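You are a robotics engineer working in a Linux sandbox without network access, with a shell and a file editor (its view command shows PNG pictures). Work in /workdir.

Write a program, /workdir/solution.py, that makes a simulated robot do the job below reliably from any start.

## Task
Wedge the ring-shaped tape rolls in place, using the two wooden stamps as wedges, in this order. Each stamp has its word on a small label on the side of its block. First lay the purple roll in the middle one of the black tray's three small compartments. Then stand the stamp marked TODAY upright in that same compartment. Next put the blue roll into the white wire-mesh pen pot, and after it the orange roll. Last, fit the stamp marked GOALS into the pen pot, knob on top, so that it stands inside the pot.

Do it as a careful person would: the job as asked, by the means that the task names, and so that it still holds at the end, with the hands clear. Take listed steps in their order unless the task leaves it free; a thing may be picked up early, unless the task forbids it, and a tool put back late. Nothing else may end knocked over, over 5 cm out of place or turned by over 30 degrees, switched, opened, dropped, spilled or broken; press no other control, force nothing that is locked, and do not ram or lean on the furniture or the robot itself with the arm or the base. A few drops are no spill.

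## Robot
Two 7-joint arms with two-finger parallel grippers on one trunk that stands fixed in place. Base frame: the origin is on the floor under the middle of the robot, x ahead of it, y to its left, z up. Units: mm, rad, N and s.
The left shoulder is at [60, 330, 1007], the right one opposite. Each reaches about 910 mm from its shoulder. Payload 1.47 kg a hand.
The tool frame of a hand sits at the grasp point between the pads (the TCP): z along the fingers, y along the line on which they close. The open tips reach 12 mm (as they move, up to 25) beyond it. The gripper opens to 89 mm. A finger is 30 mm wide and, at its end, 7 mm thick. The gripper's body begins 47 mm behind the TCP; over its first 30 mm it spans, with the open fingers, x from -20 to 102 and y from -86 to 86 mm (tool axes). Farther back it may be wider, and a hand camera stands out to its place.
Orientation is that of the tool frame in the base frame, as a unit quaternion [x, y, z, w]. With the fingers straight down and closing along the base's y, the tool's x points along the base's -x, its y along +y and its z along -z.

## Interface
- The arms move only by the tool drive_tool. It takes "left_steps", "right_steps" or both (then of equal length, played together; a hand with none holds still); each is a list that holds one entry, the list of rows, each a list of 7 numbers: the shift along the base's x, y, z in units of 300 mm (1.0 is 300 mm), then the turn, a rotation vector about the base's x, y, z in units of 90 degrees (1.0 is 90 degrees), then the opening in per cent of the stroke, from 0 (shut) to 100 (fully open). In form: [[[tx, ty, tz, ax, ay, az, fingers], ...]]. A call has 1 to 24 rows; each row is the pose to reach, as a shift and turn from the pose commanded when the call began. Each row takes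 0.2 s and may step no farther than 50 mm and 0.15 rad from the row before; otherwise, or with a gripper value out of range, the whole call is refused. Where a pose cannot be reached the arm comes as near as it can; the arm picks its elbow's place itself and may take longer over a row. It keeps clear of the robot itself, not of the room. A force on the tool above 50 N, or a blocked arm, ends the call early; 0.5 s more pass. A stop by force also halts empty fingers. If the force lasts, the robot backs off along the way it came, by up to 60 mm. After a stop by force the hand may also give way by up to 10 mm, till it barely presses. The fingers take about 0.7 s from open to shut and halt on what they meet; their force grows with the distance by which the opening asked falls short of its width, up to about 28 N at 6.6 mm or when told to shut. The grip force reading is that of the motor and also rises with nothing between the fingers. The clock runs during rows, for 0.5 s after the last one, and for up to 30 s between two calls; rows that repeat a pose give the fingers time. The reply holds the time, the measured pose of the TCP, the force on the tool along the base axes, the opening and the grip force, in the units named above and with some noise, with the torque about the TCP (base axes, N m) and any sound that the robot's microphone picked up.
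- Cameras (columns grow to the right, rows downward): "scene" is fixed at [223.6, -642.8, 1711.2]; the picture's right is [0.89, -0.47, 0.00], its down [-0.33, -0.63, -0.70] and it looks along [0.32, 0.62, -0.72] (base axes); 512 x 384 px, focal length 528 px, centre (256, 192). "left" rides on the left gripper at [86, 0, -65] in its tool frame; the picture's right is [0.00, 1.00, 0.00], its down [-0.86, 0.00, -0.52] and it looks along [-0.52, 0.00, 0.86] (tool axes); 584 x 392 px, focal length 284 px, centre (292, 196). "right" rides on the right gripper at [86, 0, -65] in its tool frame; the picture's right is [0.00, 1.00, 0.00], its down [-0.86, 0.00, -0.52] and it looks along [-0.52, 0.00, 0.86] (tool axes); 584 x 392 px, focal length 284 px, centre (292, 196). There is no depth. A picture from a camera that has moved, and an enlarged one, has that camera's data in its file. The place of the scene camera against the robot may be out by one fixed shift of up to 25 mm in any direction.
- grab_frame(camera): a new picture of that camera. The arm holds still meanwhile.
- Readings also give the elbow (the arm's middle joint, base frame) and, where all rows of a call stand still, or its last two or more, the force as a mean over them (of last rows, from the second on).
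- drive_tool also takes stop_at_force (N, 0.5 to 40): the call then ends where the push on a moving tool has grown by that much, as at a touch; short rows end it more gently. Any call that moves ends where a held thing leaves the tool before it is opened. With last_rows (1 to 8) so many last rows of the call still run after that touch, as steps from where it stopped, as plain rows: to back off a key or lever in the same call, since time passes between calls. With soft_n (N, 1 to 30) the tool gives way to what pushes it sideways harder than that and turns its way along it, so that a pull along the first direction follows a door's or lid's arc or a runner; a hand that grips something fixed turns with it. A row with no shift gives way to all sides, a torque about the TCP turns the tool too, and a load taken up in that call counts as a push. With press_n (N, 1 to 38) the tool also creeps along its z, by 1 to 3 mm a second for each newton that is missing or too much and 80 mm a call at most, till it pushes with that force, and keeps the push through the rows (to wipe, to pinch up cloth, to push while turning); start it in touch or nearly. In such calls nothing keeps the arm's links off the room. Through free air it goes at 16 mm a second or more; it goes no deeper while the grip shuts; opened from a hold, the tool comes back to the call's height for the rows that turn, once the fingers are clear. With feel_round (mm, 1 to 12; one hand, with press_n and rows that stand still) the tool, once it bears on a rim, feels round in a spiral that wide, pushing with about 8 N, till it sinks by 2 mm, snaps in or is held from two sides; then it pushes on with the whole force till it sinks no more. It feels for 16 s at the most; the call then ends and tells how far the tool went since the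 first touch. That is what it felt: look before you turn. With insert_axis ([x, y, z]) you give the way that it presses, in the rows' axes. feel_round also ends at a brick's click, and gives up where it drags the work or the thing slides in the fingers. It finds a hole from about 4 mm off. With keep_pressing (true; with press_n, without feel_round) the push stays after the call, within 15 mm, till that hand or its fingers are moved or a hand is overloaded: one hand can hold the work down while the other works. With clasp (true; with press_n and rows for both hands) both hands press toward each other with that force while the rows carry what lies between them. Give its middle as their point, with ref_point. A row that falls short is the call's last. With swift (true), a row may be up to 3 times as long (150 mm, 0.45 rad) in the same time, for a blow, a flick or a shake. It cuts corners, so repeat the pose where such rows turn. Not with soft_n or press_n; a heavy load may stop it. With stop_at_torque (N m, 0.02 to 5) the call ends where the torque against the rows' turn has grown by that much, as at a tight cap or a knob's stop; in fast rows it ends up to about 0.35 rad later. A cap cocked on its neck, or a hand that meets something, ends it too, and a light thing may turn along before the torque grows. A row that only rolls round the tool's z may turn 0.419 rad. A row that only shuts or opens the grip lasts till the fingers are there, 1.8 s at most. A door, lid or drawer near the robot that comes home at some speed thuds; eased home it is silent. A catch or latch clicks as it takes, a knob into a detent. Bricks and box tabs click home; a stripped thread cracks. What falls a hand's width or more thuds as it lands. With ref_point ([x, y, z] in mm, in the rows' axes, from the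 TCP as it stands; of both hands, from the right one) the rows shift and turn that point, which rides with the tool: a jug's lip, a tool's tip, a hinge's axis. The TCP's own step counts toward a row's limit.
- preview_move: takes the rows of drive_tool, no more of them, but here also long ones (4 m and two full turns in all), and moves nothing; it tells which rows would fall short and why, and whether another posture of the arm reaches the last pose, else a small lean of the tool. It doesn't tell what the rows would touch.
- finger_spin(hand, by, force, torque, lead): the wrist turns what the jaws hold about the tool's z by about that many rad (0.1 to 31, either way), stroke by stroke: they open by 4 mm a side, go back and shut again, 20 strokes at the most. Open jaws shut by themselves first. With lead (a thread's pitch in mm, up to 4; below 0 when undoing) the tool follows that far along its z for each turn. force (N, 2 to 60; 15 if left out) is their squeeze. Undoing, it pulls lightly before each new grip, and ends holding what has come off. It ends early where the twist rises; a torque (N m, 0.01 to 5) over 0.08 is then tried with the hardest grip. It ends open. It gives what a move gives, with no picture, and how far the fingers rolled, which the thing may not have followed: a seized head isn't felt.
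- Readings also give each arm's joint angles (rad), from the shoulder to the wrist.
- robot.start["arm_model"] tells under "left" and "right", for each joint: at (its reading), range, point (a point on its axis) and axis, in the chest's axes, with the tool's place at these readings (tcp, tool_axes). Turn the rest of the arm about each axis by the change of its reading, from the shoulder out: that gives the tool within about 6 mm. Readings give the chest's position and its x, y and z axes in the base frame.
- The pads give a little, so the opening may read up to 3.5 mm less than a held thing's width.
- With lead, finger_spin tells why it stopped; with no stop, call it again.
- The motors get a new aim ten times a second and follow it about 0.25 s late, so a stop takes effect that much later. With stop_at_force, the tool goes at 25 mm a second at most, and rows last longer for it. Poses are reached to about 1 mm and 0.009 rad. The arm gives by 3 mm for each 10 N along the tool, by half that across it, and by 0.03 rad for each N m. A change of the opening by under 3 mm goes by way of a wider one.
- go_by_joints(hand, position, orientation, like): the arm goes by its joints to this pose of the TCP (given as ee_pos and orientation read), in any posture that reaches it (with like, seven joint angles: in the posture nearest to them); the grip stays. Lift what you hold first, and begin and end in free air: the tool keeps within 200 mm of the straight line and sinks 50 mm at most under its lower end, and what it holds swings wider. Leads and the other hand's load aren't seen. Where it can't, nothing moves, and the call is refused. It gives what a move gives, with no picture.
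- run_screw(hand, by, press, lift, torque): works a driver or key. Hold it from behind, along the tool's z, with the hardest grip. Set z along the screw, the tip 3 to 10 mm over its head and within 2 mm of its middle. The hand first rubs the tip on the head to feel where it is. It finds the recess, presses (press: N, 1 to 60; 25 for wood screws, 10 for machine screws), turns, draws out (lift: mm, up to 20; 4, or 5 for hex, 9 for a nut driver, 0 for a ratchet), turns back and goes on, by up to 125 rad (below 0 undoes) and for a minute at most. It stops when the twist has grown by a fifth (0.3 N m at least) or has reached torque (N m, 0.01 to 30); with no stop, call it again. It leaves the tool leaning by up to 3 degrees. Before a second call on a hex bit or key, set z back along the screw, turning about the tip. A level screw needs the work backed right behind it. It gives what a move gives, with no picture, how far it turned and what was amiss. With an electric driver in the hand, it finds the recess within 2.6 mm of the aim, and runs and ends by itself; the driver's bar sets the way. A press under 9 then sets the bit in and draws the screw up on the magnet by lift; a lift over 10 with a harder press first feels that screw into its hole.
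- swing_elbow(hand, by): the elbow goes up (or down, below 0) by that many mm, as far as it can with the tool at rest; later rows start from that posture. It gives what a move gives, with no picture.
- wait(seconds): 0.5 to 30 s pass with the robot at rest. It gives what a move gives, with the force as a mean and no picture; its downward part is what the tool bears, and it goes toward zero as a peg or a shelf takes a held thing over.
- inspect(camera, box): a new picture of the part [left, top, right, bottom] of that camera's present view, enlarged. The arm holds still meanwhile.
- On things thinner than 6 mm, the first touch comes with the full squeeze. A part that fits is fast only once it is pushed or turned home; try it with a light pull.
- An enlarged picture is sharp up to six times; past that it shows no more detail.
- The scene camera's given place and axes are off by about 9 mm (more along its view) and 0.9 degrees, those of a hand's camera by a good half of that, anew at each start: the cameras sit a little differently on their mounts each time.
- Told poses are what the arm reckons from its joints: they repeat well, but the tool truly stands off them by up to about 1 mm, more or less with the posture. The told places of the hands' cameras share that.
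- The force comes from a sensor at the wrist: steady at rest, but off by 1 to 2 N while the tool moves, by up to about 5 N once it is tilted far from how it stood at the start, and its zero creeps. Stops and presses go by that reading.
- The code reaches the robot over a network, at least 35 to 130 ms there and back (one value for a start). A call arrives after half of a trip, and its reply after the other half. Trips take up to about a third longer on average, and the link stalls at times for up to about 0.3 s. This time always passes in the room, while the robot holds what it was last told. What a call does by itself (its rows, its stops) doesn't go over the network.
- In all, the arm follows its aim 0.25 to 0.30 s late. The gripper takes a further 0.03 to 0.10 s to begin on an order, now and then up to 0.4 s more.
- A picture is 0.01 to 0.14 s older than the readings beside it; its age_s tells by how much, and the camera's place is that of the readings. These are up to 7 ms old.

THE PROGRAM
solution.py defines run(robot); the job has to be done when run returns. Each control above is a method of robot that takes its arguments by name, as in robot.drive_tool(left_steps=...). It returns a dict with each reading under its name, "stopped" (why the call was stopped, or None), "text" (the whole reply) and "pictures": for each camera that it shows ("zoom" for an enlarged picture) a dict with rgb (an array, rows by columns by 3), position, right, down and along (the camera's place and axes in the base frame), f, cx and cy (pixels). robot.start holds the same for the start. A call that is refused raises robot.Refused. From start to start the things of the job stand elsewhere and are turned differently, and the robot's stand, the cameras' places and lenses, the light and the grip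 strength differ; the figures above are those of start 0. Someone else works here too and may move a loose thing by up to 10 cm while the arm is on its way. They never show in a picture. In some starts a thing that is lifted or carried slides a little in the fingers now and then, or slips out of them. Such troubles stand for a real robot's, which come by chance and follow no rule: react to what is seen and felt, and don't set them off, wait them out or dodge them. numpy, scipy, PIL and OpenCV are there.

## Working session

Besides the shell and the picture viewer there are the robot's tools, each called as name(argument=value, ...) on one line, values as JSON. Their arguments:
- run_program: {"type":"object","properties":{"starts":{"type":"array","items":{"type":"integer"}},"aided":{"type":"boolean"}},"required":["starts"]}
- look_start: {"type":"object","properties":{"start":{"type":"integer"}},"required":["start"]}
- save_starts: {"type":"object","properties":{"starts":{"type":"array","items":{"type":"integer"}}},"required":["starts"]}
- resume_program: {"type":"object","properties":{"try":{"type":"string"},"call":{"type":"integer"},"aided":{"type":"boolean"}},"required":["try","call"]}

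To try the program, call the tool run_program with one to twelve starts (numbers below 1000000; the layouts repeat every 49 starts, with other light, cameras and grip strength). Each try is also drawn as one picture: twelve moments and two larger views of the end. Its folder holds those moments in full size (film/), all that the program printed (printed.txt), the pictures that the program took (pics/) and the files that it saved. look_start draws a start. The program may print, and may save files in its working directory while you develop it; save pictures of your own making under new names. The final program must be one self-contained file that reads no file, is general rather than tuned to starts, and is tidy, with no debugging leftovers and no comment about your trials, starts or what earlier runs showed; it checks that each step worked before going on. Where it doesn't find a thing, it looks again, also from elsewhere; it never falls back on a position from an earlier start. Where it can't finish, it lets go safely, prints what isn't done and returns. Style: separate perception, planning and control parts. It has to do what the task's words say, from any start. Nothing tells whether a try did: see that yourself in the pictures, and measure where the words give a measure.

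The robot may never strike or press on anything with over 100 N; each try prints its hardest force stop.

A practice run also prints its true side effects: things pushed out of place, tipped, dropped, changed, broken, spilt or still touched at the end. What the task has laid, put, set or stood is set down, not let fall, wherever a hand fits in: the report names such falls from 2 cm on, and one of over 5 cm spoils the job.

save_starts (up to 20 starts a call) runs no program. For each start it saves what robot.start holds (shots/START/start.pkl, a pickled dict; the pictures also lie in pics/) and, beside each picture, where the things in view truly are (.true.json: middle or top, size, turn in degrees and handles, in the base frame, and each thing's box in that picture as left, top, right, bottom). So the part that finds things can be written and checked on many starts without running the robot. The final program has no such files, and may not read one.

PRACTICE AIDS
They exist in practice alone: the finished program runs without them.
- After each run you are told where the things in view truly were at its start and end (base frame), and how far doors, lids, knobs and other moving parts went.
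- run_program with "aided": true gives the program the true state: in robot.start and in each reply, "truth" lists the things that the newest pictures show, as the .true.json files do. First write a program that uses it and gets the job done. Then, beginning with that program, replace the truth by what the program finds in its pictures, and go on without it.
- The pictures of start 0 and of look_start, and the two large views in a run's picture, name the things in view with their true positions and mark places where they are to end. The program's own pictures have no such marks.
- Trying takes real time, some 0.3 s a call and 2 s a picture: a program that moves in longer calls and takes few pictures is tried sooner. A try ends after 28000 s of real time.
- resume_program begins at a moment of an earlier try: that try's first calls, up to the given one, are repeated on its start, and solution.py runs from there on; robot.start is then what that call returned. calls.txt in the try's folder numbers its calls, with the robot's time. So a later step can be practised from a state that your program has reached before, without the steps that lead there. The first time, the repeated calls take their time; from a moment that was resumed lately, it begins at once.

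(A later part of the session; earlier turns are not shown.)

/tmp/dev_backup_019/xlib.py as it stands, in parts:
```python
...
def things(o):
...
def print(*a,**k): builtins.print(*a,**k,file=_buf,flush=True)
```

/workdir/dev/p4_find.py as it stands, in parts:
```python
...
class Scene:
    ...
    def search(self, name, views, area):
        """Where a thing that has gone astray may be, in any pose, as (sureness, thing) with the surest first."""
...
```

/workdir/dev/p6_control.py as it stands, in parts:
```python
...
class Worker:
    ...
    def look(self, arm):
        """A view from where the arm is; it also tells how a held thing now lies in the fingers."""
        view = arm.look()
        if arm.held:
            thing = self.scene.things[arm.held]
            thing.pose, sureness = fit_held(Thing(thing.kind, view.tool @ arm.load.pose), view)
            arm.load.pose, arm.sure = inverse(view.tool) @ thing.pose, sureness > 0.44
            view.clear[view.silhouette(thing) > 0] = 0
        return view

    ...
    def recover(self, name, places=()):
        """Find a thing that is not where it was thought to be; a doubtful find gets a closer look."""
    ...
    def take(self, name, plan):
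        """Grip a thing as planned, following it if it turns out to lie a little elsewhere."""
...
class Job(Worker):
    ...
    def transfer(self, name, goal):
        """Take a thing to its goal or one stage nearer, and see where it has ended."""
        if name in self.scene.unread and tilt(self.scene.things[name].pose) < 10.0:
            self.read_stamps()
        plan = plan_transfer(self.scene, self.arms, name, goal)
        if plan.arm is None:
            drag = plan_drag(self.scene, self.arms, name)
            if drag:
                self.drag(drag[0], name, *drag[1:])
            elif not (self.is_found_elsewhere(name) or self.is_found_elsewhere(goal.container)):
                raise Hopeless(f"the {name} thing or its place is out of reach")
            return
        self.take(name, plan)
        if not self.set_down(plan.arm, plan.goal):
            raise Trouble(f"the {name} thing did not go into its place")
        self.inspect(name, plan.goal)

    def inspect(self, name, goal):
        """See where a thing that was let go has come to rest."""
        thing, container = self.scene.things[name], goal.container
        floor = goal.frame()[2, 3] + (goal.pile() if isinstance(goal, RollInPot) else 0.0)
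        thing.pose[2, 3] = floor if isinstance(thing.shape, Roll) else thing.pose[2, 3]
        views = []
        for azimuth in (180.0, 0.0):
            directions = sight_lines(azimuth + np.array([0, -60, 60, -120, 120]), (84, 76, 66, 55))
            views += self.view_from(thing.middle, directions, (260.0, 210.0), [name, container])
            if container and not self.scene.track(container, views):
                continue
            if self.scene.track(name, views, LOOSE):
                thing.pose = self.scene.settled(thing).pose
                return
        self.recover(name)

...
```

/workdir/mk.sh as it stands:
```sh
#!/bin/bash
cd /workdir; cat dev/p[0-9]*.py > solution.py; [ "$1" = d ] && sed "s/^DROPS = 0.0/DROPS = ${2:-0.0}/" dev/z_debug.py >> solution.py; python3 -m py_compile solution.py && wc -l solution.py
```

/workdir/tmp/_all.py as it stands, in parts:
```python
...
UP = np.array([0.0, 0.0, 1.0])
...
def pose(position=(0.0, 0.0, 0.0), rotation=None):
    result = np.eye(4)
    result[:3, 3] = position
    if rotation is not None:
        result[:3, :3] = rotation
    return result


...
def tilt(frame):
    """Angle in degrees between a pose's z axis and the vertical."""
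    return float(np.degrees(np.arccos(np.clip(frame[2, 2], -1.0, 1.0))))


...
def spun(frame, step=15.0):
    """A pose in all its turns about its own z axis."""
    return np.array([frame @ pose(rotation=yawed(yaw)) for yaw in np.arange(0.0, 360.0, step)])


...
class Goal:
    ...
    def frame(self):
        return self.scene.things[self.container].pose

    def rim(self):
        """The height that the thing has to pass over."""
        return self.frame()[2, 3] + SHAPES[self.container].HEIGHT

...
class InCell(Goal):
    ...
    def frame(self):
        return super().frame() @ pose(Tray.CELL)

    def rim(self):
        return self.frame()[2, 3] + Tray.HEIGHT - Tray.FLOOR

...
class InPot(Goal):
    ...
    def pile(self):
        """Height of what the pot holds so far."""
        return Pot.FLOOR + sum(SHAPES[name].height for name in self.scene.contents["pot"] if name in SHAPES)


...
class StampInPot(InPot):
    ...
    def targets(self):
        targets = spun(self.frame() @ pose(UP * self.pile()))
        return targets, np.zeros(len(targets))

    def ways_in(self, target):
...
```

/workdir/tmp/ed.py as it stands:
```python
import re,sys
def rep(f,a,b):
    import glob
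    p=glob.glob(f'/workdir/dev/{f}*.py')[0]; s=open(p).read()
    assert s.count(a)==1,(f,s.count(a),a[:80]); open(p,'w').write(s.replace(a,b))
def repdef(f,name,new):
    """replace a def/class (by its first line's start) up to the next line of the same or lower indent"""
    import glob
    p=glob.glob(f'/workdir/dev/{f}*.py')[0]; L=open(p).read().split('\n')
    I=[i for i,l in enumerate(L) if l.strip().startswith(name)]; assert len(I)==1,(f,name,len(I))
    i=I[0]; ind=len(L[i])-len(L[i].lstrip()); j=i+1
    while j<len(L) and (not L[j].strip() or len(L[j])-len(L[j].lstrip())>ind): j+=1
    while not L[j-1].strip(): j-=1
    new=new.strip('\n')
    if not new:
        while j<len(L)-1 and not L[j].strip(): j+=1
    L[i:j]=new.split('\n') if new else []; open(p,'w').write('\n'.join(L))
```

```bash
cd /workdir && cat tmp/ev.sh; tmp/ev.sh 022_start28 170 | head -230
```

```text
#!/bin/bash
# events of a run
grep -h "DROP\|= search\|!!\|plan_transfer\|REFUSED\|END\|> drag\|put_aside\|Error\|left the" runs/$1/log.txt | sed -E 's/ +/ /g; s/S \(left,right\) //; s/\(\[[^]]*\],\[[^]]*\]\) //; s/\(V,V,V\) //; s/ cpu [0-9.]+//; s/\),\(0\.[0-2].*\)\)/))/' | cut -c1-${2:-150}
 43.1 c28 = plan_transfer purple RollInCell -> T(4.6 right w42+15 [470.0 -135.9 779.3 y60 l0 r-0] RollInCell)
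 76.4 c36 . drive r 16 [467.4 125.5 837.5 y102 l0 r-0] w 0.0 F [1.2, -0.7, 0.1] q 0.4 0.7 0.5 1.6 -0.4 1.0 -0.7 STOP stopped in row 15 (right hand): the held thing left t
 76.4 c36 !! Trouble the purple thing slipped out
 86.5 c42 = search purple -> ((0.49,purple[506.1 43.9 774.3 y136.1 t87.8])) ERR [-1. -0.1 -0.3] 
 97.2 c48 = search purple -> ((0.66,purple[492.0 30.2 774.3 y133.9 t90.0])) ERR [-0.8 0.1 -0.7]
 97.2 c48 = plan_transfer purple RollInCell -> T(17.7 left w42+15 [484.6 26.9 794.6 y-136 l-18 r-8] OnDesk)
 138.1 c59 = search purple -> ((0.63,purple[507.3 44.2 774.1 y-45.7 t89.8])) ERR [ 0.1 0.3 -0.9]
 147.7 c65 = search purple -> ((0.64,purple[492.7 30.4 774.3 y137.5 t89.7])) ERR [-0.2 0.4 -0.6]
 161.5 c70 > put_aside left
 185.3 c81 = search purple -> ((0.85,purple[537.6 -32.5 749.5 y-0.0 t0.0]),(0.85,purple[537.8 -32.3 749.5 y153.6 t0.0])) ERR [-0.4 0.5 -0.5] 
 185.3 c81 = plan_transfer purple RollInCell -> T(5.5 right w42+15 [537.6 -32.5 779.2 y135 l0 r0] RollInCell)
 233.6 c104 = plan_transfer TODAY StampInCell -> T(0.5 right w31+15 [438.2 -332.6 816.0 y44 l-0 r0] StampInCell) 
 251.1 c112 DROP TODAY [454.8 194.9 838.3 y41.5 t32.0]
 255.1 c115 !! Trouble test drop
 280.2 c124 = search TODAY -> ((0.80,stamp[467.9 168.2 766.6 y37.0 t55.5]),(0.18,stamp[466.9 174.9 749.5 y36.7 t0.0]),(0.04,stamp[630.6 -20.4 867.4 y-17 l12 r42]),..4) ER
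 280.2 c124 = plan_transfer TODAY StampInCell -> T(4.5 left w31+15 [432.9 213.1 814.6 y-62 l10 r-11] StampInCell) 
 335.8 c155 = plan_transfer blue RollInPot -> T(4.6 left w42+15 [301.1 361.5 780.0 y-90 l10 r-0] RollInPot)
 352.4 c162 DROP blue [643.4 237.2 895.2 y-58.7 t27.7]
 356.6 c165 !! Trouble test drop
 366.9 c171 = search blue -> ((0.81,blue[638.0 245.1 749.5 y88.2 t0.0]),(0.80,blue[637.6 245.0 749.5 y-0.0 t0.0])) ERR [ 0. 0.1 -0. ]
 366.9 c171 = plan_transfer blue RollInPot -> T(6.9 left w42+15 [636.4 246.8 781.4 y-47 l20 r0] RollInPot)
 380.5 c177 > put_aside left
 412.6 c189 = search blue -> ((0.85,blue[597.3 261.7 749.5 y85.3 t0.0]),(0.82,blue[596.9 261.4 749.5 y0.0 t0.0])) ERR [ 0.3 0.7 -0. ] 
 412.6 c189 = plan_transfer blue RollInPot -> T(4.0 left w42+15 [593.4 259.8 780.0 y25 l10 r0] RollInPot)
 448.3 c207 = plan_transfer orange RollInPot -> T(5.2 left w42+15 [278.2 483.5 775.8 y-0 l0 r0] RollInPot) 
 472.3 c216 DROP orange [667.8 201.1 884.6 y1.5 t19.2]
 477.2 c219 !! Trouble test drop
 495.8 c228 = search orange -> ((0.63,orange[664.4 211.0 773.8 y-146.3 t88.5]),(0.19,orange[546.6 170.1 766.6 y131.3 t76.7]),(0.13,orange[462.4 173.5 805.3 y-64.4 t69.6])
 505.7 c234 = search orange -> ((0.62,orange[660.2 218.6 774.2 y-149.9 t88.2])) ERR [ 0.7 -0.7 -0.6] 
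 505.7 c234 = plan_transfer GOALS StampInPot -> T(5.4 right w31+15 [310.7 -496.0 815.3 y-84 l28 r-0] StampInPot) 
 532.8 c244 DROP GOALS [625.3 153.5 895.6 y-150.2 t19.5]
 537.1 c247 !! Trouble test drop
 562.7 c257 = search GOALS -> ((0.76,stamp[586.6 129.9 804.0 y48 l-55 r1]),(0.08,stamp[735.5 318.2 803.4 y173.1 t90.9]),(0.08,stamp[740.9 348.9 786.9 y-37.0 t42.8]),..5) 
 562.7 c257 = plan_transfer GOALS StampInPot -> T(19.3 left w30+15 [568.8 110.6 833.2 y-132 l-15 r-1] OnDesk)
 615.9 c276 = plan_transfer GOALS StampInPot -> T(18.9 left w31+15 [612.0 4.7 779.0 y30 l-11 r0] OnDesk)
 654.2 c293 = plan_transfer GOALS StampInPot -> T(18.9 left w31+15 [609.3 1.2 780.3 y30 l-10 r0] OnDesk)
 696.6 c310 = plan_transfer GOALS StampInPot -> T(18.9 left w31+15 [608.2 0.7 780.3 y30 l-9 r0] OnDesk)
 735.1 c327 = plan_transfer GOALS StampInPot -> T(18.9 left w31+15 [613.6 4.3 779.3 y31 l-7 r0] OnDesk)
 778.4 c344 = plan_transfer GOALS StampInPot -> T(18.9 left w31+15 [614.8 3.2 779.4 y30 l-7 r-0] OnDesk)
 818.8 c361 = plan_transfer GOALS StampInPot -> T(20.7 left w31+15 [609.2 1.2 776.5 y31 l1 r-0] OnDesk)
 858.3 c370 > put_aside left
 882.3 c382 = search GOALS -> ((0.70,stamp[423.1 -119.3 765.1 y-108.0 t88.6]),(0.14,stamp[465.3 -138.3 749.5 y0.8 t0.0]),(0.10,stamp[645.9 -157.5 787.5 y132 l66 r-24]),..
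 882.3 c382 = plan_transfer GOALS StampInPot -> T(19.1 left w31+15 [479.7 -138.1 780.3 y-3 l5 r0] OnDesk)
 919.4 c391 > put_aside left
 949.8 c407 = search GOALS -> ((0.67,stamp[468.8 -126.9 765.0 y149.0 t89.2])) ERR [-0.2 -0.4 0.6] yaw 0.0
 980.8 c417 = search GOALS -> ((0.74,stamp[468.1 -126.9 765.4 y149.4 t90.0])) ERR [-0.8 -0.4 0.4] yaw 0.4
 980.8 c417 !! Trouble a stamp was not in its place
 980.8 c417 = plan_transfer GOALS StampInPot -> T(12.8 left w31+15 [435.1 -182.4 779.9 y-121 l-26 r-0] OnDesk)
1025.0 c432 . drive l 4 f [427.1 -177.3 827.1 y30 l64 r-0] w 0.0 F [0.2, 0.0, -0.4] q 1.4 0.9 -0.1 1.3 -1.0 1.4 2.2 STOP stopped in row 3 (left hand): the held thing left
1025.0 c432 !! Trouble the GOALS thing slipped out
1039.4 c439 = search GOALS -> ((0.71,stamp[423.7 -179.0 765.4 y120.1 t90.0]),(0.18,stamp[237.3 -404.0 805.6 y153 l20 r-39]),(0.11,stamp[230.0 -322.0 850.1 y-25 l59 r-48])
1039.4 c439 = plan_transfer GOALS StampInPot -> T(11.8 left w31+15 [364.8 -213.0 781.1 y30 l45 r0] OnDesk)
1055.9 c444 !! Trouble the GOALS thing slipped out
1067.8 c450 = search GOALS -> ((0.75,stamp[413.1 -184.7 766.1 y120.1 t90.7]),(0.12,stamp[370.4 -202.9 749.5 y45.1 t0.0]),(0.10,stamp[204.3 -41.4 827.6 y-86 l25 r7]),..5) 
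1067.8 c450 = plan_transfer GOALS StampInPot -> T(11.8 left w31+15 [354.0 -218.7 781.0 y30 l46 r1] OnDesk)
1129.0 c477 = plan_transfer GOALS StampInPot -> T(2.4 left w31+15 [350.5 -71.0 816.0 y-1 l-0 r0] StampInPot)
1195.3 c505 END [] 
```

```bash
cd /workdir && grep -v "VIEW" runs/022_start28/log.txt | awk '($1>=366 && $1<=392) || ($1>=615 && $1<=700)' | sed -E 's/ +/ /g; s/ q [-0-9. ]+//' | cut -c1-200
```

```text
 366.9 c170 . drive l 19 [653.5 393.4 969.4 y20 l-10 r0] w 88.8 F [-0.2, -0.3, 0.4]
 366.9 c171 = track tray (V,V,V) -> True [421.9 108.9 749.5 y138.5 t0.0] s0.65 ERR [-0.3 0. -0.5] yaw -0.5 
 366.9 c171 = track pot (V,V,V) -> True [673.5 195.2 749.5 y-0.0 t0.0] s0.70 ERR [-0.5 0.2 -0.3] 
 366.9 c171 = search blue (V,V,V) ([430.3 32.4],[830.3 432.4]) -> ((0.81,blue[638.0 245.1 749.5 y88.2 t0.0]),(0.80,blue[637.6 245.0 749.5 y-0.0 t0.0])) ERR [ 0. 0.1 -0. ] cpu 1.2
 366.9 c171 = plan_transfer S (left,right) blue RollInPot -> T(6.9 left w42+15 [636.4 246.8 781.4 y-47 l20 r0] RollInPot) cpu 1.4
 366.9 c171 > take blue T(6.9 left w42+15 [636.4 246.8 781.4 y-47 l20 r0] RollInPot)
 374.5 c172 . drive l 20 [636.1 247.0 826.2 y-47 l20 r0] w 56.7 F [-0.1, -0.4, 0.8]
 374.5 c173 = track blue (V) -> True [637.9 244.9 749.5 y88.2 t0.0] s0.53 ERR [-0.1 -0.1 -0. ] 
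 377.2 c174 . drive l 9 f [636.8 246.6 781.6 y-47 l20 r0] w 56.7 F [-0.1, -0.5, 0.7]
 379.0 c175 . drive l 2 [636.7 246.7 781.6 y-47 l20 r0] w 41.2 F [0.0, -0.5, 0.7]
 380.5 c176 . drive l 3 [636.1 246.3 805.3 y-47 l20 r-0] w 41.2 F [-0.1, -0.3, 0.3]
 380.5 c177 = fit_held blue[637.6 244.9 773.2 y-46.4 t0.8] V -> ([637.6 244.9 773.2 y-46.4 t0.8],0.41) s0.41 d[0. 0. 0. 0. 0. 0.] ERR [-0.4 -0.1 -0.3] cpu 3.4
 380.5 c177 > line_up left RollInPot
 380.5 c177 > put_aside left
 380.5 c177 > line_up left OnDesk
 380.5 c177 > line_up left OnDesk
 380.5 c177 > line_up left OnDesk
 387.3 c178 . drive l 12 [599.5 260.2 859.6 y-7 l10 r0] w 41.2 F [-0.1, -0.4, 0.4]
 615.9 c275 . drive l 13 [529.9 31.0 933.7 y-31 l20 r-0] w 88.8 F [-0.2, -1.0, 0.5]
 615.9 c276 = track GOALS (V) [30. 30. 3. 0.1 0.1 0.5] -> True [561.1 -25.0 795.0 y-150 l-59 r-0] s0.63 ERR [2.1 0.9 3.1] yaw -0.4 
 615.9 c276 = plan_transfer S (left,right) GOALS StampInPot -> T(18.9 left w31+15 [612.0 4.7 779.0 y30 l-11 r0] OnDesk) cpu 10.1
 615.9 c276 > take GOALS T(18.9 left w31+15 [612.0 4.7 779.0 y30 l-11 r0] OnDesk)
 629.5 c277 . drive l 12 [611.9 4.3 834.2 y30 l-11 r0] w 45.6 F [-0.2, -0.8, 0.1]
 629.5 c278 = track GOALS (V) -> True [560.2 -25.6 796.4 y-150 l-59 r-0] s0.64 ERR [1.2 0.4 4.5] yaw -0.4 
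 632.7 c279 . drive l 12 f [611.6 4.6 778.8 y31 l-11 r0] w 45.6 F [-0.4, -0.9, 0.4]
 634.0 c280 . drive l 2 [611.6 4.5 778.9 y31 l-11 r0] w 30.9 F [-0.3, -1.0, 0.5]
 635.4 c281 . drive l 4 [611.1 4.6 802.8 y30 l-11 r0] w 30.9 F [-0.3, -0.7, -0.2]
 635.4 c282 = fit_held stamp[559.7 -25.1 820.6 y-150 l-59 r-0] V -> ([559.7 -25.1 820.6 y-150 l-59 r-0],0.68) s0.68 d[0. 0. 0. 0. 0. 0.] ERR [0.7 0.4 3.5] yaw -0.1 
 635.4 c282 > line_up left OnDesk
 637.1 c283 . drive l 4 [613.9 3.2 849.5 y31 l-10 r-0] w 30.9 F [-0.5, -0.8, 0.2]
 637.1 c284 = fit_held stamp[562.7 -27.3 866.8 y-150 l-59 r0] V -> ([562.7 -27.3 866.8 y-150 l-59 r0],0.70) s0.70 d[0. 0. 0. 0. 0. 0.] ERR [ 0.7 -0.2 6. ] yaw -0.7 
 637.1 c284 < line_up -> [562.8 -25.7 796.4 y-150 l-59 r-0] 
 637.1 c284 > lower left OnDesk [562.8 -25.7 796.4 y-150 l-59 r-0]
 638.6 c285 . drive l 3 f [614.5 5.1 842.8 y30 l-11 r0] w 30.9 F [-0.3, -0.6, 0.0]
 639.6 c286 . drive l 2 f [613.2 4.3 839.7 y30 l-10 r0] w 30.9 F [-0.3, -0.9, 0.1]
 643.3 c287 . drive l 15 f [614.7 4.1 782.8 y31 l-11 r0] w 30.9 F [-0.6, -1.1, 0.2]
 645.2 c288 . drive l 7 f [615.1 3.7 778.9 y30 l-10 r0] w 30.9 F [-0.4, -0.9, 1.1]STOP stopped in row 7 (left hand): the force on the tool changed by as much as was asked; the c 
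 646.7 c289 . drive l 3 f [614.3 4.3 778.8 y30 l-10 r0] w 30.9 F [-0.8, -0.8, 1.0]STOP stopped in row 3 (left hand): the force on the tool changed by as much as was asked; the c 
 646.7 c289 < lower -> True 
 646.7 c289 > let_go left
 647.9 c290 . drive l 2 [614.4 4.3 778.8 y30 l-10 r0] w 34.9 F [-0.4, -0.9, 0.4]
 650.4 c291 . drive l 9 [614.4 4.1 829.1 y30 l-10 r0] w 34.9 F [-0.3, -0.9, 0.6]
 650.4 c291 > inspect GOALS OnDesk
 654.2 c292 . drive l 13 [530.8 31.2 933.3 y-31 l20 r-0] w 88.8 F [0.0, -1.0, 0.4]
 654.2 c293 = track GOALS (V) [30. 30. 3. 0.1 0.1 0.5] -> True [564.0 -24.8 794.3 y-150 l-60 r-0] s0.65 ERR [2.3 1. 2.9] yaw 0.2 
 654.2 c293 = plan_transfer S (left,right) GOALS StampInPot -> T(18.9 left w31+15 [609.3 1.2 780.3 y30 l-10 r0] OnDesk) cpu 15.0
 654.2 c293 > take GOALS T(18.9 left w31+15 [609.3 1.2 780.3 y30 l-10 r0] OnDesk)
 672.5 c294 . drive l 12 [609.0 0.0 835.3 y30 l-10 r0] w 46.0 F [-0.4, -0.8, 0.6]
 672.5 c295 = track GOALS (V) -> True [563.0 -25.3 795.6 y-150 l-60 r-0] s0.64 ERR [1.3 0.5 4.2] yaw 0.1 
 675.5 c296 . drive l 11 f [608.8 1.7 780.6 y30 l-10 r0] w 46.0 F [-0.2, -1.1, 0.4]
 677.0 c297 . drive l 2 [608.8 1.7 780.7 y30 l-10 r0] w 30.9 F [-0.2, -0.9, 0.5]
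 678.2 c298 . drive l 3 [608.1 0.7 803.6 y30 l-10 r0] w 30.9 F [-0.4, -0.9, -0.2]
 678.2 c299 = fit_held stamp[562.0 -26.0 818.0 y-150 l-61 r-0] V -> ([562.6 -27.3 818.0 y-148 l-61 r-0],0.70) s0.70 d[-0. 0.2 -0.1 -0.1 0.2 -1.2] ERR [0.6 0.5 3. ] yaw 1.8 
 678.2 c299 > line_up left OnDesk
 679.9 c300 . drive l 4 [608.9 0.6 851.2 y29 l-10 r0] w 30.9 F [-0.3, -1.1, 0.1]
 679.9 c301 = fit_held stamp[562.9 -26.2 866.3 y-150 l-60 r-0] V -> ([562.9 -26.2 866.3 y-150 l-60 r-0],0.70) s0.70 d[0. 0. 0. 0. 0. 0.] ERR [1.1 0.8 3.8] yaw 2.2 
 679.9 c301 < line_up -> [562.5 -25.9 795.6 y-150 l-60 r-0] 
 679.9 c301 > lower left OnDesk [562.5 -25.9 795.6 y-150 l-60 r-0]
 681.4 c302 . drive l 3 f [609.2 0.7 843.9 y29 l-10 r0] w 30.9 F [-0.2, -0.7, 0.3]
 682.2 c303 . drive l 1 f [607.8 0.4 841.6 y29 l-10 r0] w 30.9 F [-0.6, -0.9, -0.1]
 686.0 c304 . drive l 15 f [608.8 1.3 784.6 y29 l-10 r1] w 30.9 F [-0.2, -0.9, 0.2]
 688.0 c305 . drive l 7 f [608.6 0.9 780.6 y29 l-10 r0] w 30.9 F [0.0, -1.0, 1.1]STOP stopped in row 7 (left hand): the force on the tool changed by as much as was asked; the c 
 689.2 c306 . drive l 3 f [608.6 1.0 780.6 y29 l-10 r0] w 30.9 F [0.1, -1.0, 0.8]STOP stopped in row 3 (left hand): the force on the tool changed by as much as was asked; the c 
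 689.2 c306 < lower -> True 
 689.2 c306 > let_go left
 690.5 c307 . drive l 2 [608.7 1.0 780.5 y29 l-11 r0] w 34.9 F [-0.2, -0.9, 0.5]
 692.9 c308 . drive l 9 [608.4 1.7 830.8 y29 l-11 r0] w 34.9 F [-0.2, -0.8, 0.3]
 692.9 c308 > inspect GOALS OnDesk
 696.6 c309 . drive l 13 [530.4 30.7 933.3 y-31 l20 r0] w 88.4 F [-0.3, -0.8, 0.3]
 696.6 c310 = track GOALS (V) [30. 30. 3. 0.1 0.1 0.5] -> True [562.6 -25.3 793.9 y-150 l-61 r-0] s0.65 ERR [1.2 0.5 2.8] yaw 0.4 
 696.6 c310 = plan_transfer S (left,right) GOALS StampInPot -> T(18.9 left w31+15 [608.2 0.7 780.3 y30 l-9 r0] OnDesk) cpu 10.5
 696.6 c310 > take GOALS T(18.9 left w31+15 [608.2 0.7 780.3 y30 l-9 r0] OnDesk)
```

```bash
cd /workdir && python3 - <<'EOF'
import re,glob,numpy as np
R=[]
for p in sorted(glob.glob('runs/02[012]*/log.txt')):
    for l in open(p):
        m=re.search(r'fit_held (\w+)\[.*? s([0-9.]+) d\[(.*?)\] ERR \[(.*?)\]',l)
        if m: R.append((p.split('/')[1],l.split()[0],m[1],float(m[2]),np.array(m[3].split(),float),np.array(m[4].split(),float),'t0.' in l.split('V ->')[0] or 't1.' in l.split('V ->')[0]))
print(len(R))
for r in R:
    if r[3]<0.55 or np.linalg.norm(r[5])>4: print(*r)
EOF
grep -c "put_aside" runs/021*/log.txt; grep -h "!!" runs/021*/log.txt
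```

```text
332
020_start24 301.3 stamp 0.66 [ 0.2 -0.1  4.1  1.   1.2 -0.2] [ 1.2  1.4 10.6] True
021_start34 264.5 stamp 0.76 [-9.7  0.1 -5.  -1.2  5.5  1.5] [-2.2 -0.5 -4.7] True
022_start18 186.9 stamp 0.54 [0. 0. 0. 0. 0. 0.] [-0.2  0.4 -0.7] False
022_start18 332.2 blue 0.51 [0. 0. 0. 0. 0. 0.] [ 0.3 -0.  -0.3] True
022_start28 380.5 blue 0.41 [0. 0. 0. 0. 0. 0.] [-0.4 -0.1 -0.3] True
022_start28 637.1 stamp 0.7 [0. 0. 0. 0. 0. 0.] [ 0.7 -0.2  6. ] False
022_start28 679.9 stamp 0.7 [0. 0. 0. 0. 0. 0.] [1.1 0.8 3.8] False
022_start28 718.3 stamp 0.65 [0. 0. 0. 0. 0. 0.] [0.6 0.1 4. ] False
022_start28 919.4 stamp 0.68 [ 0.8  0.1 -0.7 -0.2 43.5  0.2] [ -2.4  -3.3 -15.3] False
022_start28 926.3 stamp 0.65 [0. 0. 0. 0. 0. 0.] [ -8.6 -12.2  -6.3] True
022_start33 201.0 stamp 0.5 [-6.1  0.2  5.2 -0.4  9.9  1.4] [-3.7 -4.4 -9. ] False
022_start33 211.6 stamp 0.51 [0. 0. 0. 0. 0. 0.] [-5.9  3.1 -7.7] False
022_start33 488.0 stamp 0.64 [-7.7  0.3  7.1 -0.  -2.1 -0.3] [-5.4 -0.5 -6.3] False
022_start33 497.0 stamp 0.6 [0. 0. 0. 0. 0. 0.] [-3.7  3.3 -5.9] False
022_start37 251.9 stamp 0.72 [  0.5   0.1   7.1  -0.  -26.1   2. ] [  0.6   0.4 -17.4] False
022_start37 259.1 stamp 0.59 [0. 0. 0. 0. 0. 0.] [  3.7  -7.9 -14. ] False
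022_start37 295.5 stamp 0.51 [-0.2  0.8  4.5  0.5 -0.8 -1.8] [ 0.7 -0.8 -4.8] False
022_start37 301.9 stamp 0.47 [0. 0. 0. 0. 0. 0.] [ 0.1 -0.9 -5.2] False
runs/021_start28/log.txt:0
runs/021_start29/log.txt:0
runs/021_start30/log.txt:1
runs/021_start32/log.txt:0
runs/021_start33/log.txt:0
runs/021_start34/log.txt:1
runs/021_start35/log.txt:1
runs/021_start36/log.txt:0
runs/021_start37/log.txt:1
runs/021_start38/log.txt:0
runs/021_start39/log.txt:0
 115.1 c54    !! Hopeless the TODAY thing or its place is out of reach
 174.0 c97      !! Trouble the grip on the orange thing failed
 131.0 c59      !! Trouble the TODAY thing slipped out
 163.8 c81      !! Trouble the blue thing was moved
 149.8 c75      !! Trouble the blue thing slipped out
 218.2 c109     !! Trouble the GOALS thing slipped out
  78.8 c31      !! Trouble the purple thing was moved
  93.2 c33      !! Trouble the purple thing was moved
  77.3 c39      !! Trouble the purple thing slipped out
 142.1 c72      !! Trouble the blue thing was moved
 145.8 c74      !! Trouble the blue thing was moved
  81.1 c34      !! Trouble the purple thing slipped out
 221.0 c109     !! Trouble the orange thing slipped out
```

```bash
cd /workdir && for s in 30 34 35 37; do echo == $s; grep -v VIEW runs/021_start$s/log.txt | grep -B12 -A3 "put_aside" | sed -E 's/ +/ /g; s/ q [-0-9. ]+//' | cut -c1-210; done; echo; grep -v VIEW runs/021_start*/log.txt | grep -B12 -A1 "grip on the orange" | sed -E 's/ +/ /g; s/ q [-0-9. ]+//' | cut -c1-220
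```

```text
== 30
 GOALS [516.7 -589.8 749.3 y79.9 t0.0] cpu 14.3
 42.4 c28 > do_step purple RollInCell
 42.4 c28 = plan_transfer S (left,right) purple RollInCell -> T(7.1 left w42+15 [641.4 -229.5 786.8 y-45 l28 r0] RollInCell) cpu 2.3
 42.4 c28 > take purple T(7.1 left w42+15 [641.4 -229.5 786.8 y-45 l28 r0] RollInCell)
 65.5 c29 . drive l 23 [484.8 134.1 933.8 y-14 l17 r0] w 56.8 F [1.3, 0.0, 0.1]
 69.8 c30 . drive l 18 [640.6 -230.0 831.1 y-45 l28 r-0] w 56.8 F [1.2, -0.2, 0.9]
 69.8 c31 = track purple (V) -> True [644.1 -232.1 749.3 y0.0 t0.0] s0.86 ERR [ 0.1 -0.1 -0.7] 
 72.3 c32 . drive l 9 f [641.7 -229.1 786.8 y-45 l28 r-0] w 56.8 F [1.1, 0.2, 0.4]
 74.0 c33 . drive l 2 [642.4 -229.0 787.4 y-45 l28 r0] w 42.0 F [1.2, 0.3, 0.5]
 75.3 c34 . drive l 3 [641.1 -229.5 810.3 y-45 l28 r-0] w 42.0 F [1.1, 0.4, -0.2]
 75.3 c35 = fit_held purple[643.6 -231.9 772.2 y-45.0 t0.4] V -> ([643.6 -231.9 772.2 y-45.0 t0.4],0.84) s0.84 d[0. 0. 0. 0. 0. 0.] ERR [0.6 0.1 0.2] 
 75.3 c35 > line_up left RollInCell
 75.3 c35 > put_aside left
 75.3 c35 > line_up left OnDesk
 78.3 c36 . drive l 10 [537.1 -70.6 815.5 y-0 l28 r0] w 42.0 F [1.6, -0.4, 0.5]
 78.3 c37 = fit_held purple[540.7 -70.8 777.4 y-0.0 t0.3] V -> ([540.7 -70.8 777.4 y-0.0 t0.3],0.85) s0.85 d[0. 0. 0. 0. 0. 0.] ERR [ 0.7 -0.8 0.4] 
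== 34
 244.4 c119 = plan_transfer S (left,right) GOALS StampInPot -> T(4.8 right w31+15 [614.4 -369.6 815.2 y47 l28 r0] StampInPot) 
 244.4 c119 > take GOALS T(4.8 right w31+15 [614.4 -369.6 815.2 y47 l28 r0] StampInPot)
 249.7 c120 . drive r 17 [614.6 -370.4 860.5 y46 l28 r0] w 45.6 F [0.4, -0.7, 0.0]
 249.7 c121 = track GOALS (V) -> True [616.6 -367.9 749.3 y47.6 t0.0] s0.77 ERR [-0.4 -0.9 -0.7] yaw 0.6 
 252.7 c122 . drive r 10 f [614.3 -369.3 814.9 y47 l28 r-0] w 45.6 F [0.0, 0.0, -0.2]
 254.0 c123 . drive r 2 [614.3 -369.1 815.1 y47 l28 r-0] w 30.5 F [-0.2, 0.0, -0.2]
 255.5 c124 . drive r 4 [615.2 -369.4 838.4 y47 l28 r-0] w 30.5 F [0.1, 0.2, -0.7]
 255.5 c125 = fit_held stamp[616.7 -367.5 772.6 y47.2 t0.1] V -> ([614.8 -369.0 771.6 y46.6 t2.7],0.69) s0.69 d[-0.2 0.2 1.1 0.2 -2.6 0.8] ERR [-1.7 0.1 -2.4] yaw 0.6 cpu 4.2
 255.5 c125 > line_up right StampInPot
 264.5 c126 . drive r 19 [768.4 24.6 926.6 y30 l31 r1] w 30.5 F [0.1, -0.1, -0.1]
 264.5 c127 = fit_held stamp[771.7 26.1 859.9 y29.9 t0.5] V -> ([767.6 23.2 859.6 y28.1 t6.0],0.76) s0.76 d[-9.7 0.1 -5. -1.2 5.5 1.5] ERR [-2.2 -0.5 -4.7] yaw 1.1 cpu 1.1
 264.5 c127 = track pot (V) -> True [771.2 26.5 749.3 y-0.0 t0.0] s0.79 ERR [-0.8 -0.5 -0.5] 
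 264.5 c127 > put_aside right
 264.5 c127 > line_up right OnDesk
 269.8 c128 . drive r 16 [697.6 -236.4 842.9 y32 l25 r0] w 30.5 F [-0.1, 0.2, -1.1]
 269.8 c129 = fit_held stamp[690.5 -241.1 776.4 y30.0 t0.2] V -> ([692.5 -239.9 780.2 y29.5 t2.2],0.76) s0.76 d[ 1.5 -0. -3.5 -0.3 2.3 0.4] ERR [ 0.1 -0.6 -0.8] yaw 0.5 
== 35
 248.0 c121 . drive l 23 [494.5 154.8 965.5 y-14 l20 r0] w 45.9 F [0.1, 0.0, 0.2]
 252.8 c122 . drive l 20 [606.3 -310.0 870.0 y-51 l36 r0] w 45.9 F [0.0, 0.2, 0.1]
 252.8 c123 = track GOALS (V) -> True [610.4 -315.8 749.9 y-20.2 t0.0] s0.82 ERR [-0.6 -0.8 -0.1] yaw -0.2 
 255.6 c124 . drive l 10 f [606.7 -311.9 824.3 y-51 l36 r-0] w 45.9 F [0.1, -0.2, 0.2]
 257.0 c125 . drive l 2 [607.1 -312.4 824.3 y-50 l36 r-0] w 30.7 F [0.2, 0.1, 0.0]
 258.4 c126 . drive l 4 [606.6 -311.2 849.3 y-50 l36 r0] w 30.7 F [0.1, 0.2, -0.5]
 258.4 c127 = fit_held stamp[609.0 -314.8 774.9 y-20.1 t0.8] V -> ([608.5 -315.0 775.1 y-20.2 t1.6],0.77) s0.77 d[ 0.8 0.2 0.3 -0.3 -0.9 -0.1] ERR [-1.4 -0.2 0.1] yaw -0.2 
 258.4 c127 > line_up left StampInPot
 264.1 c128 . drive l 23 [738.5 193.7 883.6 y-47 l37 r-1] w 30.4 F [0.3, 0.1, -0.5]
 267.0 c129 . drive l 11 [579.0 370.0 933.6 y-45 l37 r-0] w 30.4 F [0.1, 0.2, -0.6]
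 267.0 c130 = fit_held stamp[583.5 365.6 859.6 y-14.8 t0.4] V -> ([582.6 366.2 861.4 y-14.5 t3.5],0.73) s0.73 d[-2.4 0.1 -4. 0.1 3.1 -0.3] ERR [-0.9 -0. -0.7] yaw -0.5 
 267.0 c130 = track pot (V) -> True [583.7 366.7 749.9 y-0.0 t0.0] s0.77 ERR [-0.3 -0.3 0.1] 
 267.0 c130 > put_aside left
 267.0 c130 > line_up left OnDesk
 269.5 c131 . drive l 8 [660.1 291.0 850.7 y-46 l34 r-1] w 30.4 F [-0.1, 0.1, 0.0]
 269.5 c132 = fit_held stamp[661.2 291.1 778.3 y-15.2 t0.5] V -> ([660.9 290.8 779.8 y-15.1 t1.9],0.82) s0.82 d[-1. 0. -2.4 -0.1 2.1 -0.3] ERR [-0. 0.6 1.8] yaw -0.1 
== 37
 200.1 c106 . drive l 3 [269.3 470.6 1080.4 y30 l-0 r-0] w 88.4 F [-0.4, -0.2, 0.1]
 203.2 c107 . drive r 12 [551.3 -504.2 859.9 y-69 l28 r0] w 45.6 F [0.1, 0.1, 0.6]
 203.2 c108 = track GOALS (V) -> True [552.8 -506.6 749.8 y50.9 t0.0] s0.82 ERR [-0.2 0.4 -0.2] yaw -0.1 
 205.8 c109 . drive r 9 f [552.0 -505.0 816.1 y-69 l28 r-0] w 45.6 F [0.4, 0.1, 0.8]
 207.2 c110 . drive r 2 [551.9 -505.0 816.1 y-69 l28 r-0] w 30.4 F [0.2, -0.1, 0.6]
 208.4 c111 . drive r 3 [552.1 -503.9 840.0 y-69 l28 r0] w 30.4 F [0.2, 0.1, 0.0]
 208.4 c112 = fit_held stamp[552.2 -504.9 773.7 y51.0 t0.8] V -> ([552.2 -504.9 773.7 y51.0 t0.8],0.74) s0.74 d[0. 0. 0. 0. 0. 0.] ERR [-0.4 0.7 -0.3] yaw -0.0 
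 208.4 c112 > line_up right StampInPot
 214.6 c113 . drive r 23 [768.2 -13.1 915.4 y9 l28 r-0] w 30.4 F [-0.2, 0.2, 0.2]
 216.7 c114 . drive r 7 [679.6 160.7 927.2 y30 l28 r-0] w 30.4 F [0.2, 0.2, 0.4]
 216.7 c115 = fit_held stamp[680.9 161.8 860.9 y150.2 t0.2] V -> ([680.8 161.9 862.6 y150.0 t1.7],0.73) s0.73 d[-0.9 0.1 -2.4 0.1 1.8 0.3] ERR [-0.1 0.1 0.6] yaw 1.0 
 216.7 c115 = track pot (V) -> True [681.9 161.9 749.8 y0.0 t0.0] s0.76 ERR [-0.1 -0.1 -0. ] 
 216.7 c115 > put_aside right
 216.7 c115 > line_up right OnDesk
 222.5 c116 . drive r 20 [670.5 -299.2 841.8 y45 l27 r0] w 30.4 F [-0.2, 0.1, 0.1]
 222.5 c117 = fit_held stamp[670.3 -299.3 777.2 y164.7 t0.1] V -> ([670.3 -299.3 777.2 y164.7 t0.1],0.76) s0.76 d[0. 0. 0. 0. 0. 0.] ERR [0.3 0.7 1.2] yaw 0.7 

runs/021_start29/log.txt: 155.3 c85 > take orange T(4.0 left w42+15 [490.5 352.7 776.3 y30 l-0 r0] RollInPot)
runs/021_start29/log.txt: 158.4 c86 . drive l 7 [490.3 351.8 821.2 y30 l0 r-0] w 56.8 F [0.1, -0.1, 0.3]
runs/021_start29/log.txt: 158.4 c87 = track orange (V) -> True [489.9 352.7 750.1 y0.0 t0.0] s0.89 ERR [-0.1 -0.3 0.1] 
runs/021_start29/log.txt: 161.0 c88 . drive l 9 f [490.1 353.5 781.5 y30 l-0 r0] w 56.8 F [0.0, 0.1, 0.5]STOP stopped in row 9 (left hand): the force on the tool changed by as much as was asked; the c 
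runs/021_start29/log.txt: 162.1 c89 . drive l 2 f [490.7 352.7 781.5 y30 l-0 r0] w 56.8 F [-0.1, 0.0, 1.2]STOP stopped in row 2 (left hand): the force on the tool changed by as much as was asked; the c 
runs/021_start29/log.txt: 163.1 c90 . drive l 2 [490.8 352.7 781.5 y30 l-0 r0] w 56.8 F [-0.1, -0.1, 0.5]
runs/021_start29/log.txt: 164.4 c91 . drive l 4 [489.0 352.9 821.4 y30 l0 r-0] w 56.8 F [-0.3, -0.1, -0.4]
runs/021_start29/log.txt: 164.4 c91 > recover orange
runs/021_start29/log.txt: 167.5 c92 . drive l 10 [365.2 333.9 983.6 y33 l35 r-0] w 88.8 F [0.0, 0.0, 0.0]
runs/021_start29/log.txt: 170.3 c94 . drive l 9 [552.2 266.5 987.6 y3 l5 r0] w 88.8 F [-0.3, 0.4, -0.1]
runs/021_start29/log.txt: 174.0 c96 . drive l 15 [521.3 493.5 970.2 y33 l-10 r-0] w 88.8 F [0.1, -0.1, -0.1]
runs/021_start29/log.txt: 174.0 c97 = search orange (V,V,V) ([289.9 152.7],[689.9 552.7]) -> ((0.74,orange[494.1 295.2 750.1 y144.7 t0.0]),(0.73,orange[494.1 295.2 750.1 y-0.0 t0.0]),(0.13,orange[471.0 485.3 765.2 y82.5 
runs/021_start29/log.txt: 174.0 c97 !! Trouble the grip on the orange thing failed
runs/021_start29/log.txt: 174.0 c97 = plan_transfer S (left,right) orange RollInPot -> T(4.1 left w42+15 [494.1 295.2 776.3 y25 l0 r0] RollInPot) 
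```

```bash
cd /workdir/tmp && cat > e41.py <<'EOF'
from ed import *
rep('p5','''        targets = spun(self.frame() @ pose(UP * self.pile()))
        return targets, np.zeros(len(targets))
''','''        """The slightly raised ones are a last resort, for when the fingers would meet the rim."""
        options = [(target, 0.9 * short) for short in (0.0, 4.5, 9.0)
                   for target in spun(self.frame() @ pose(UP * (self.pile() + short)))]
        return map(np.array, zip(*options))
''')
rep('p6','''sureness > 0.44''','''sureness > (0.35 if arm.steady else 0.44)''')
rep('p6','''        thing, container = self.scene.things[name], goal.container
        floor''','''        thing, container = self.scene.things[name], goal.container
        if tilt(thing.pose) > 30.0:
            return self.recover(name)
        floor''')
rep('p6','''        self.take(name, plan)
        if not''','''        self.take(name, plan)
        if not plan.arm.steady:
            self.scene.setbacks.append(plan.tool)        # should it end as it lay, another grip is to be tried
        if not''')
EOF
python3 e41.py && cd .. && ./mk.sh d 0.0 && cp -r dev /tmp/dev_backup_023
```

```text
2314 solution.py
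```

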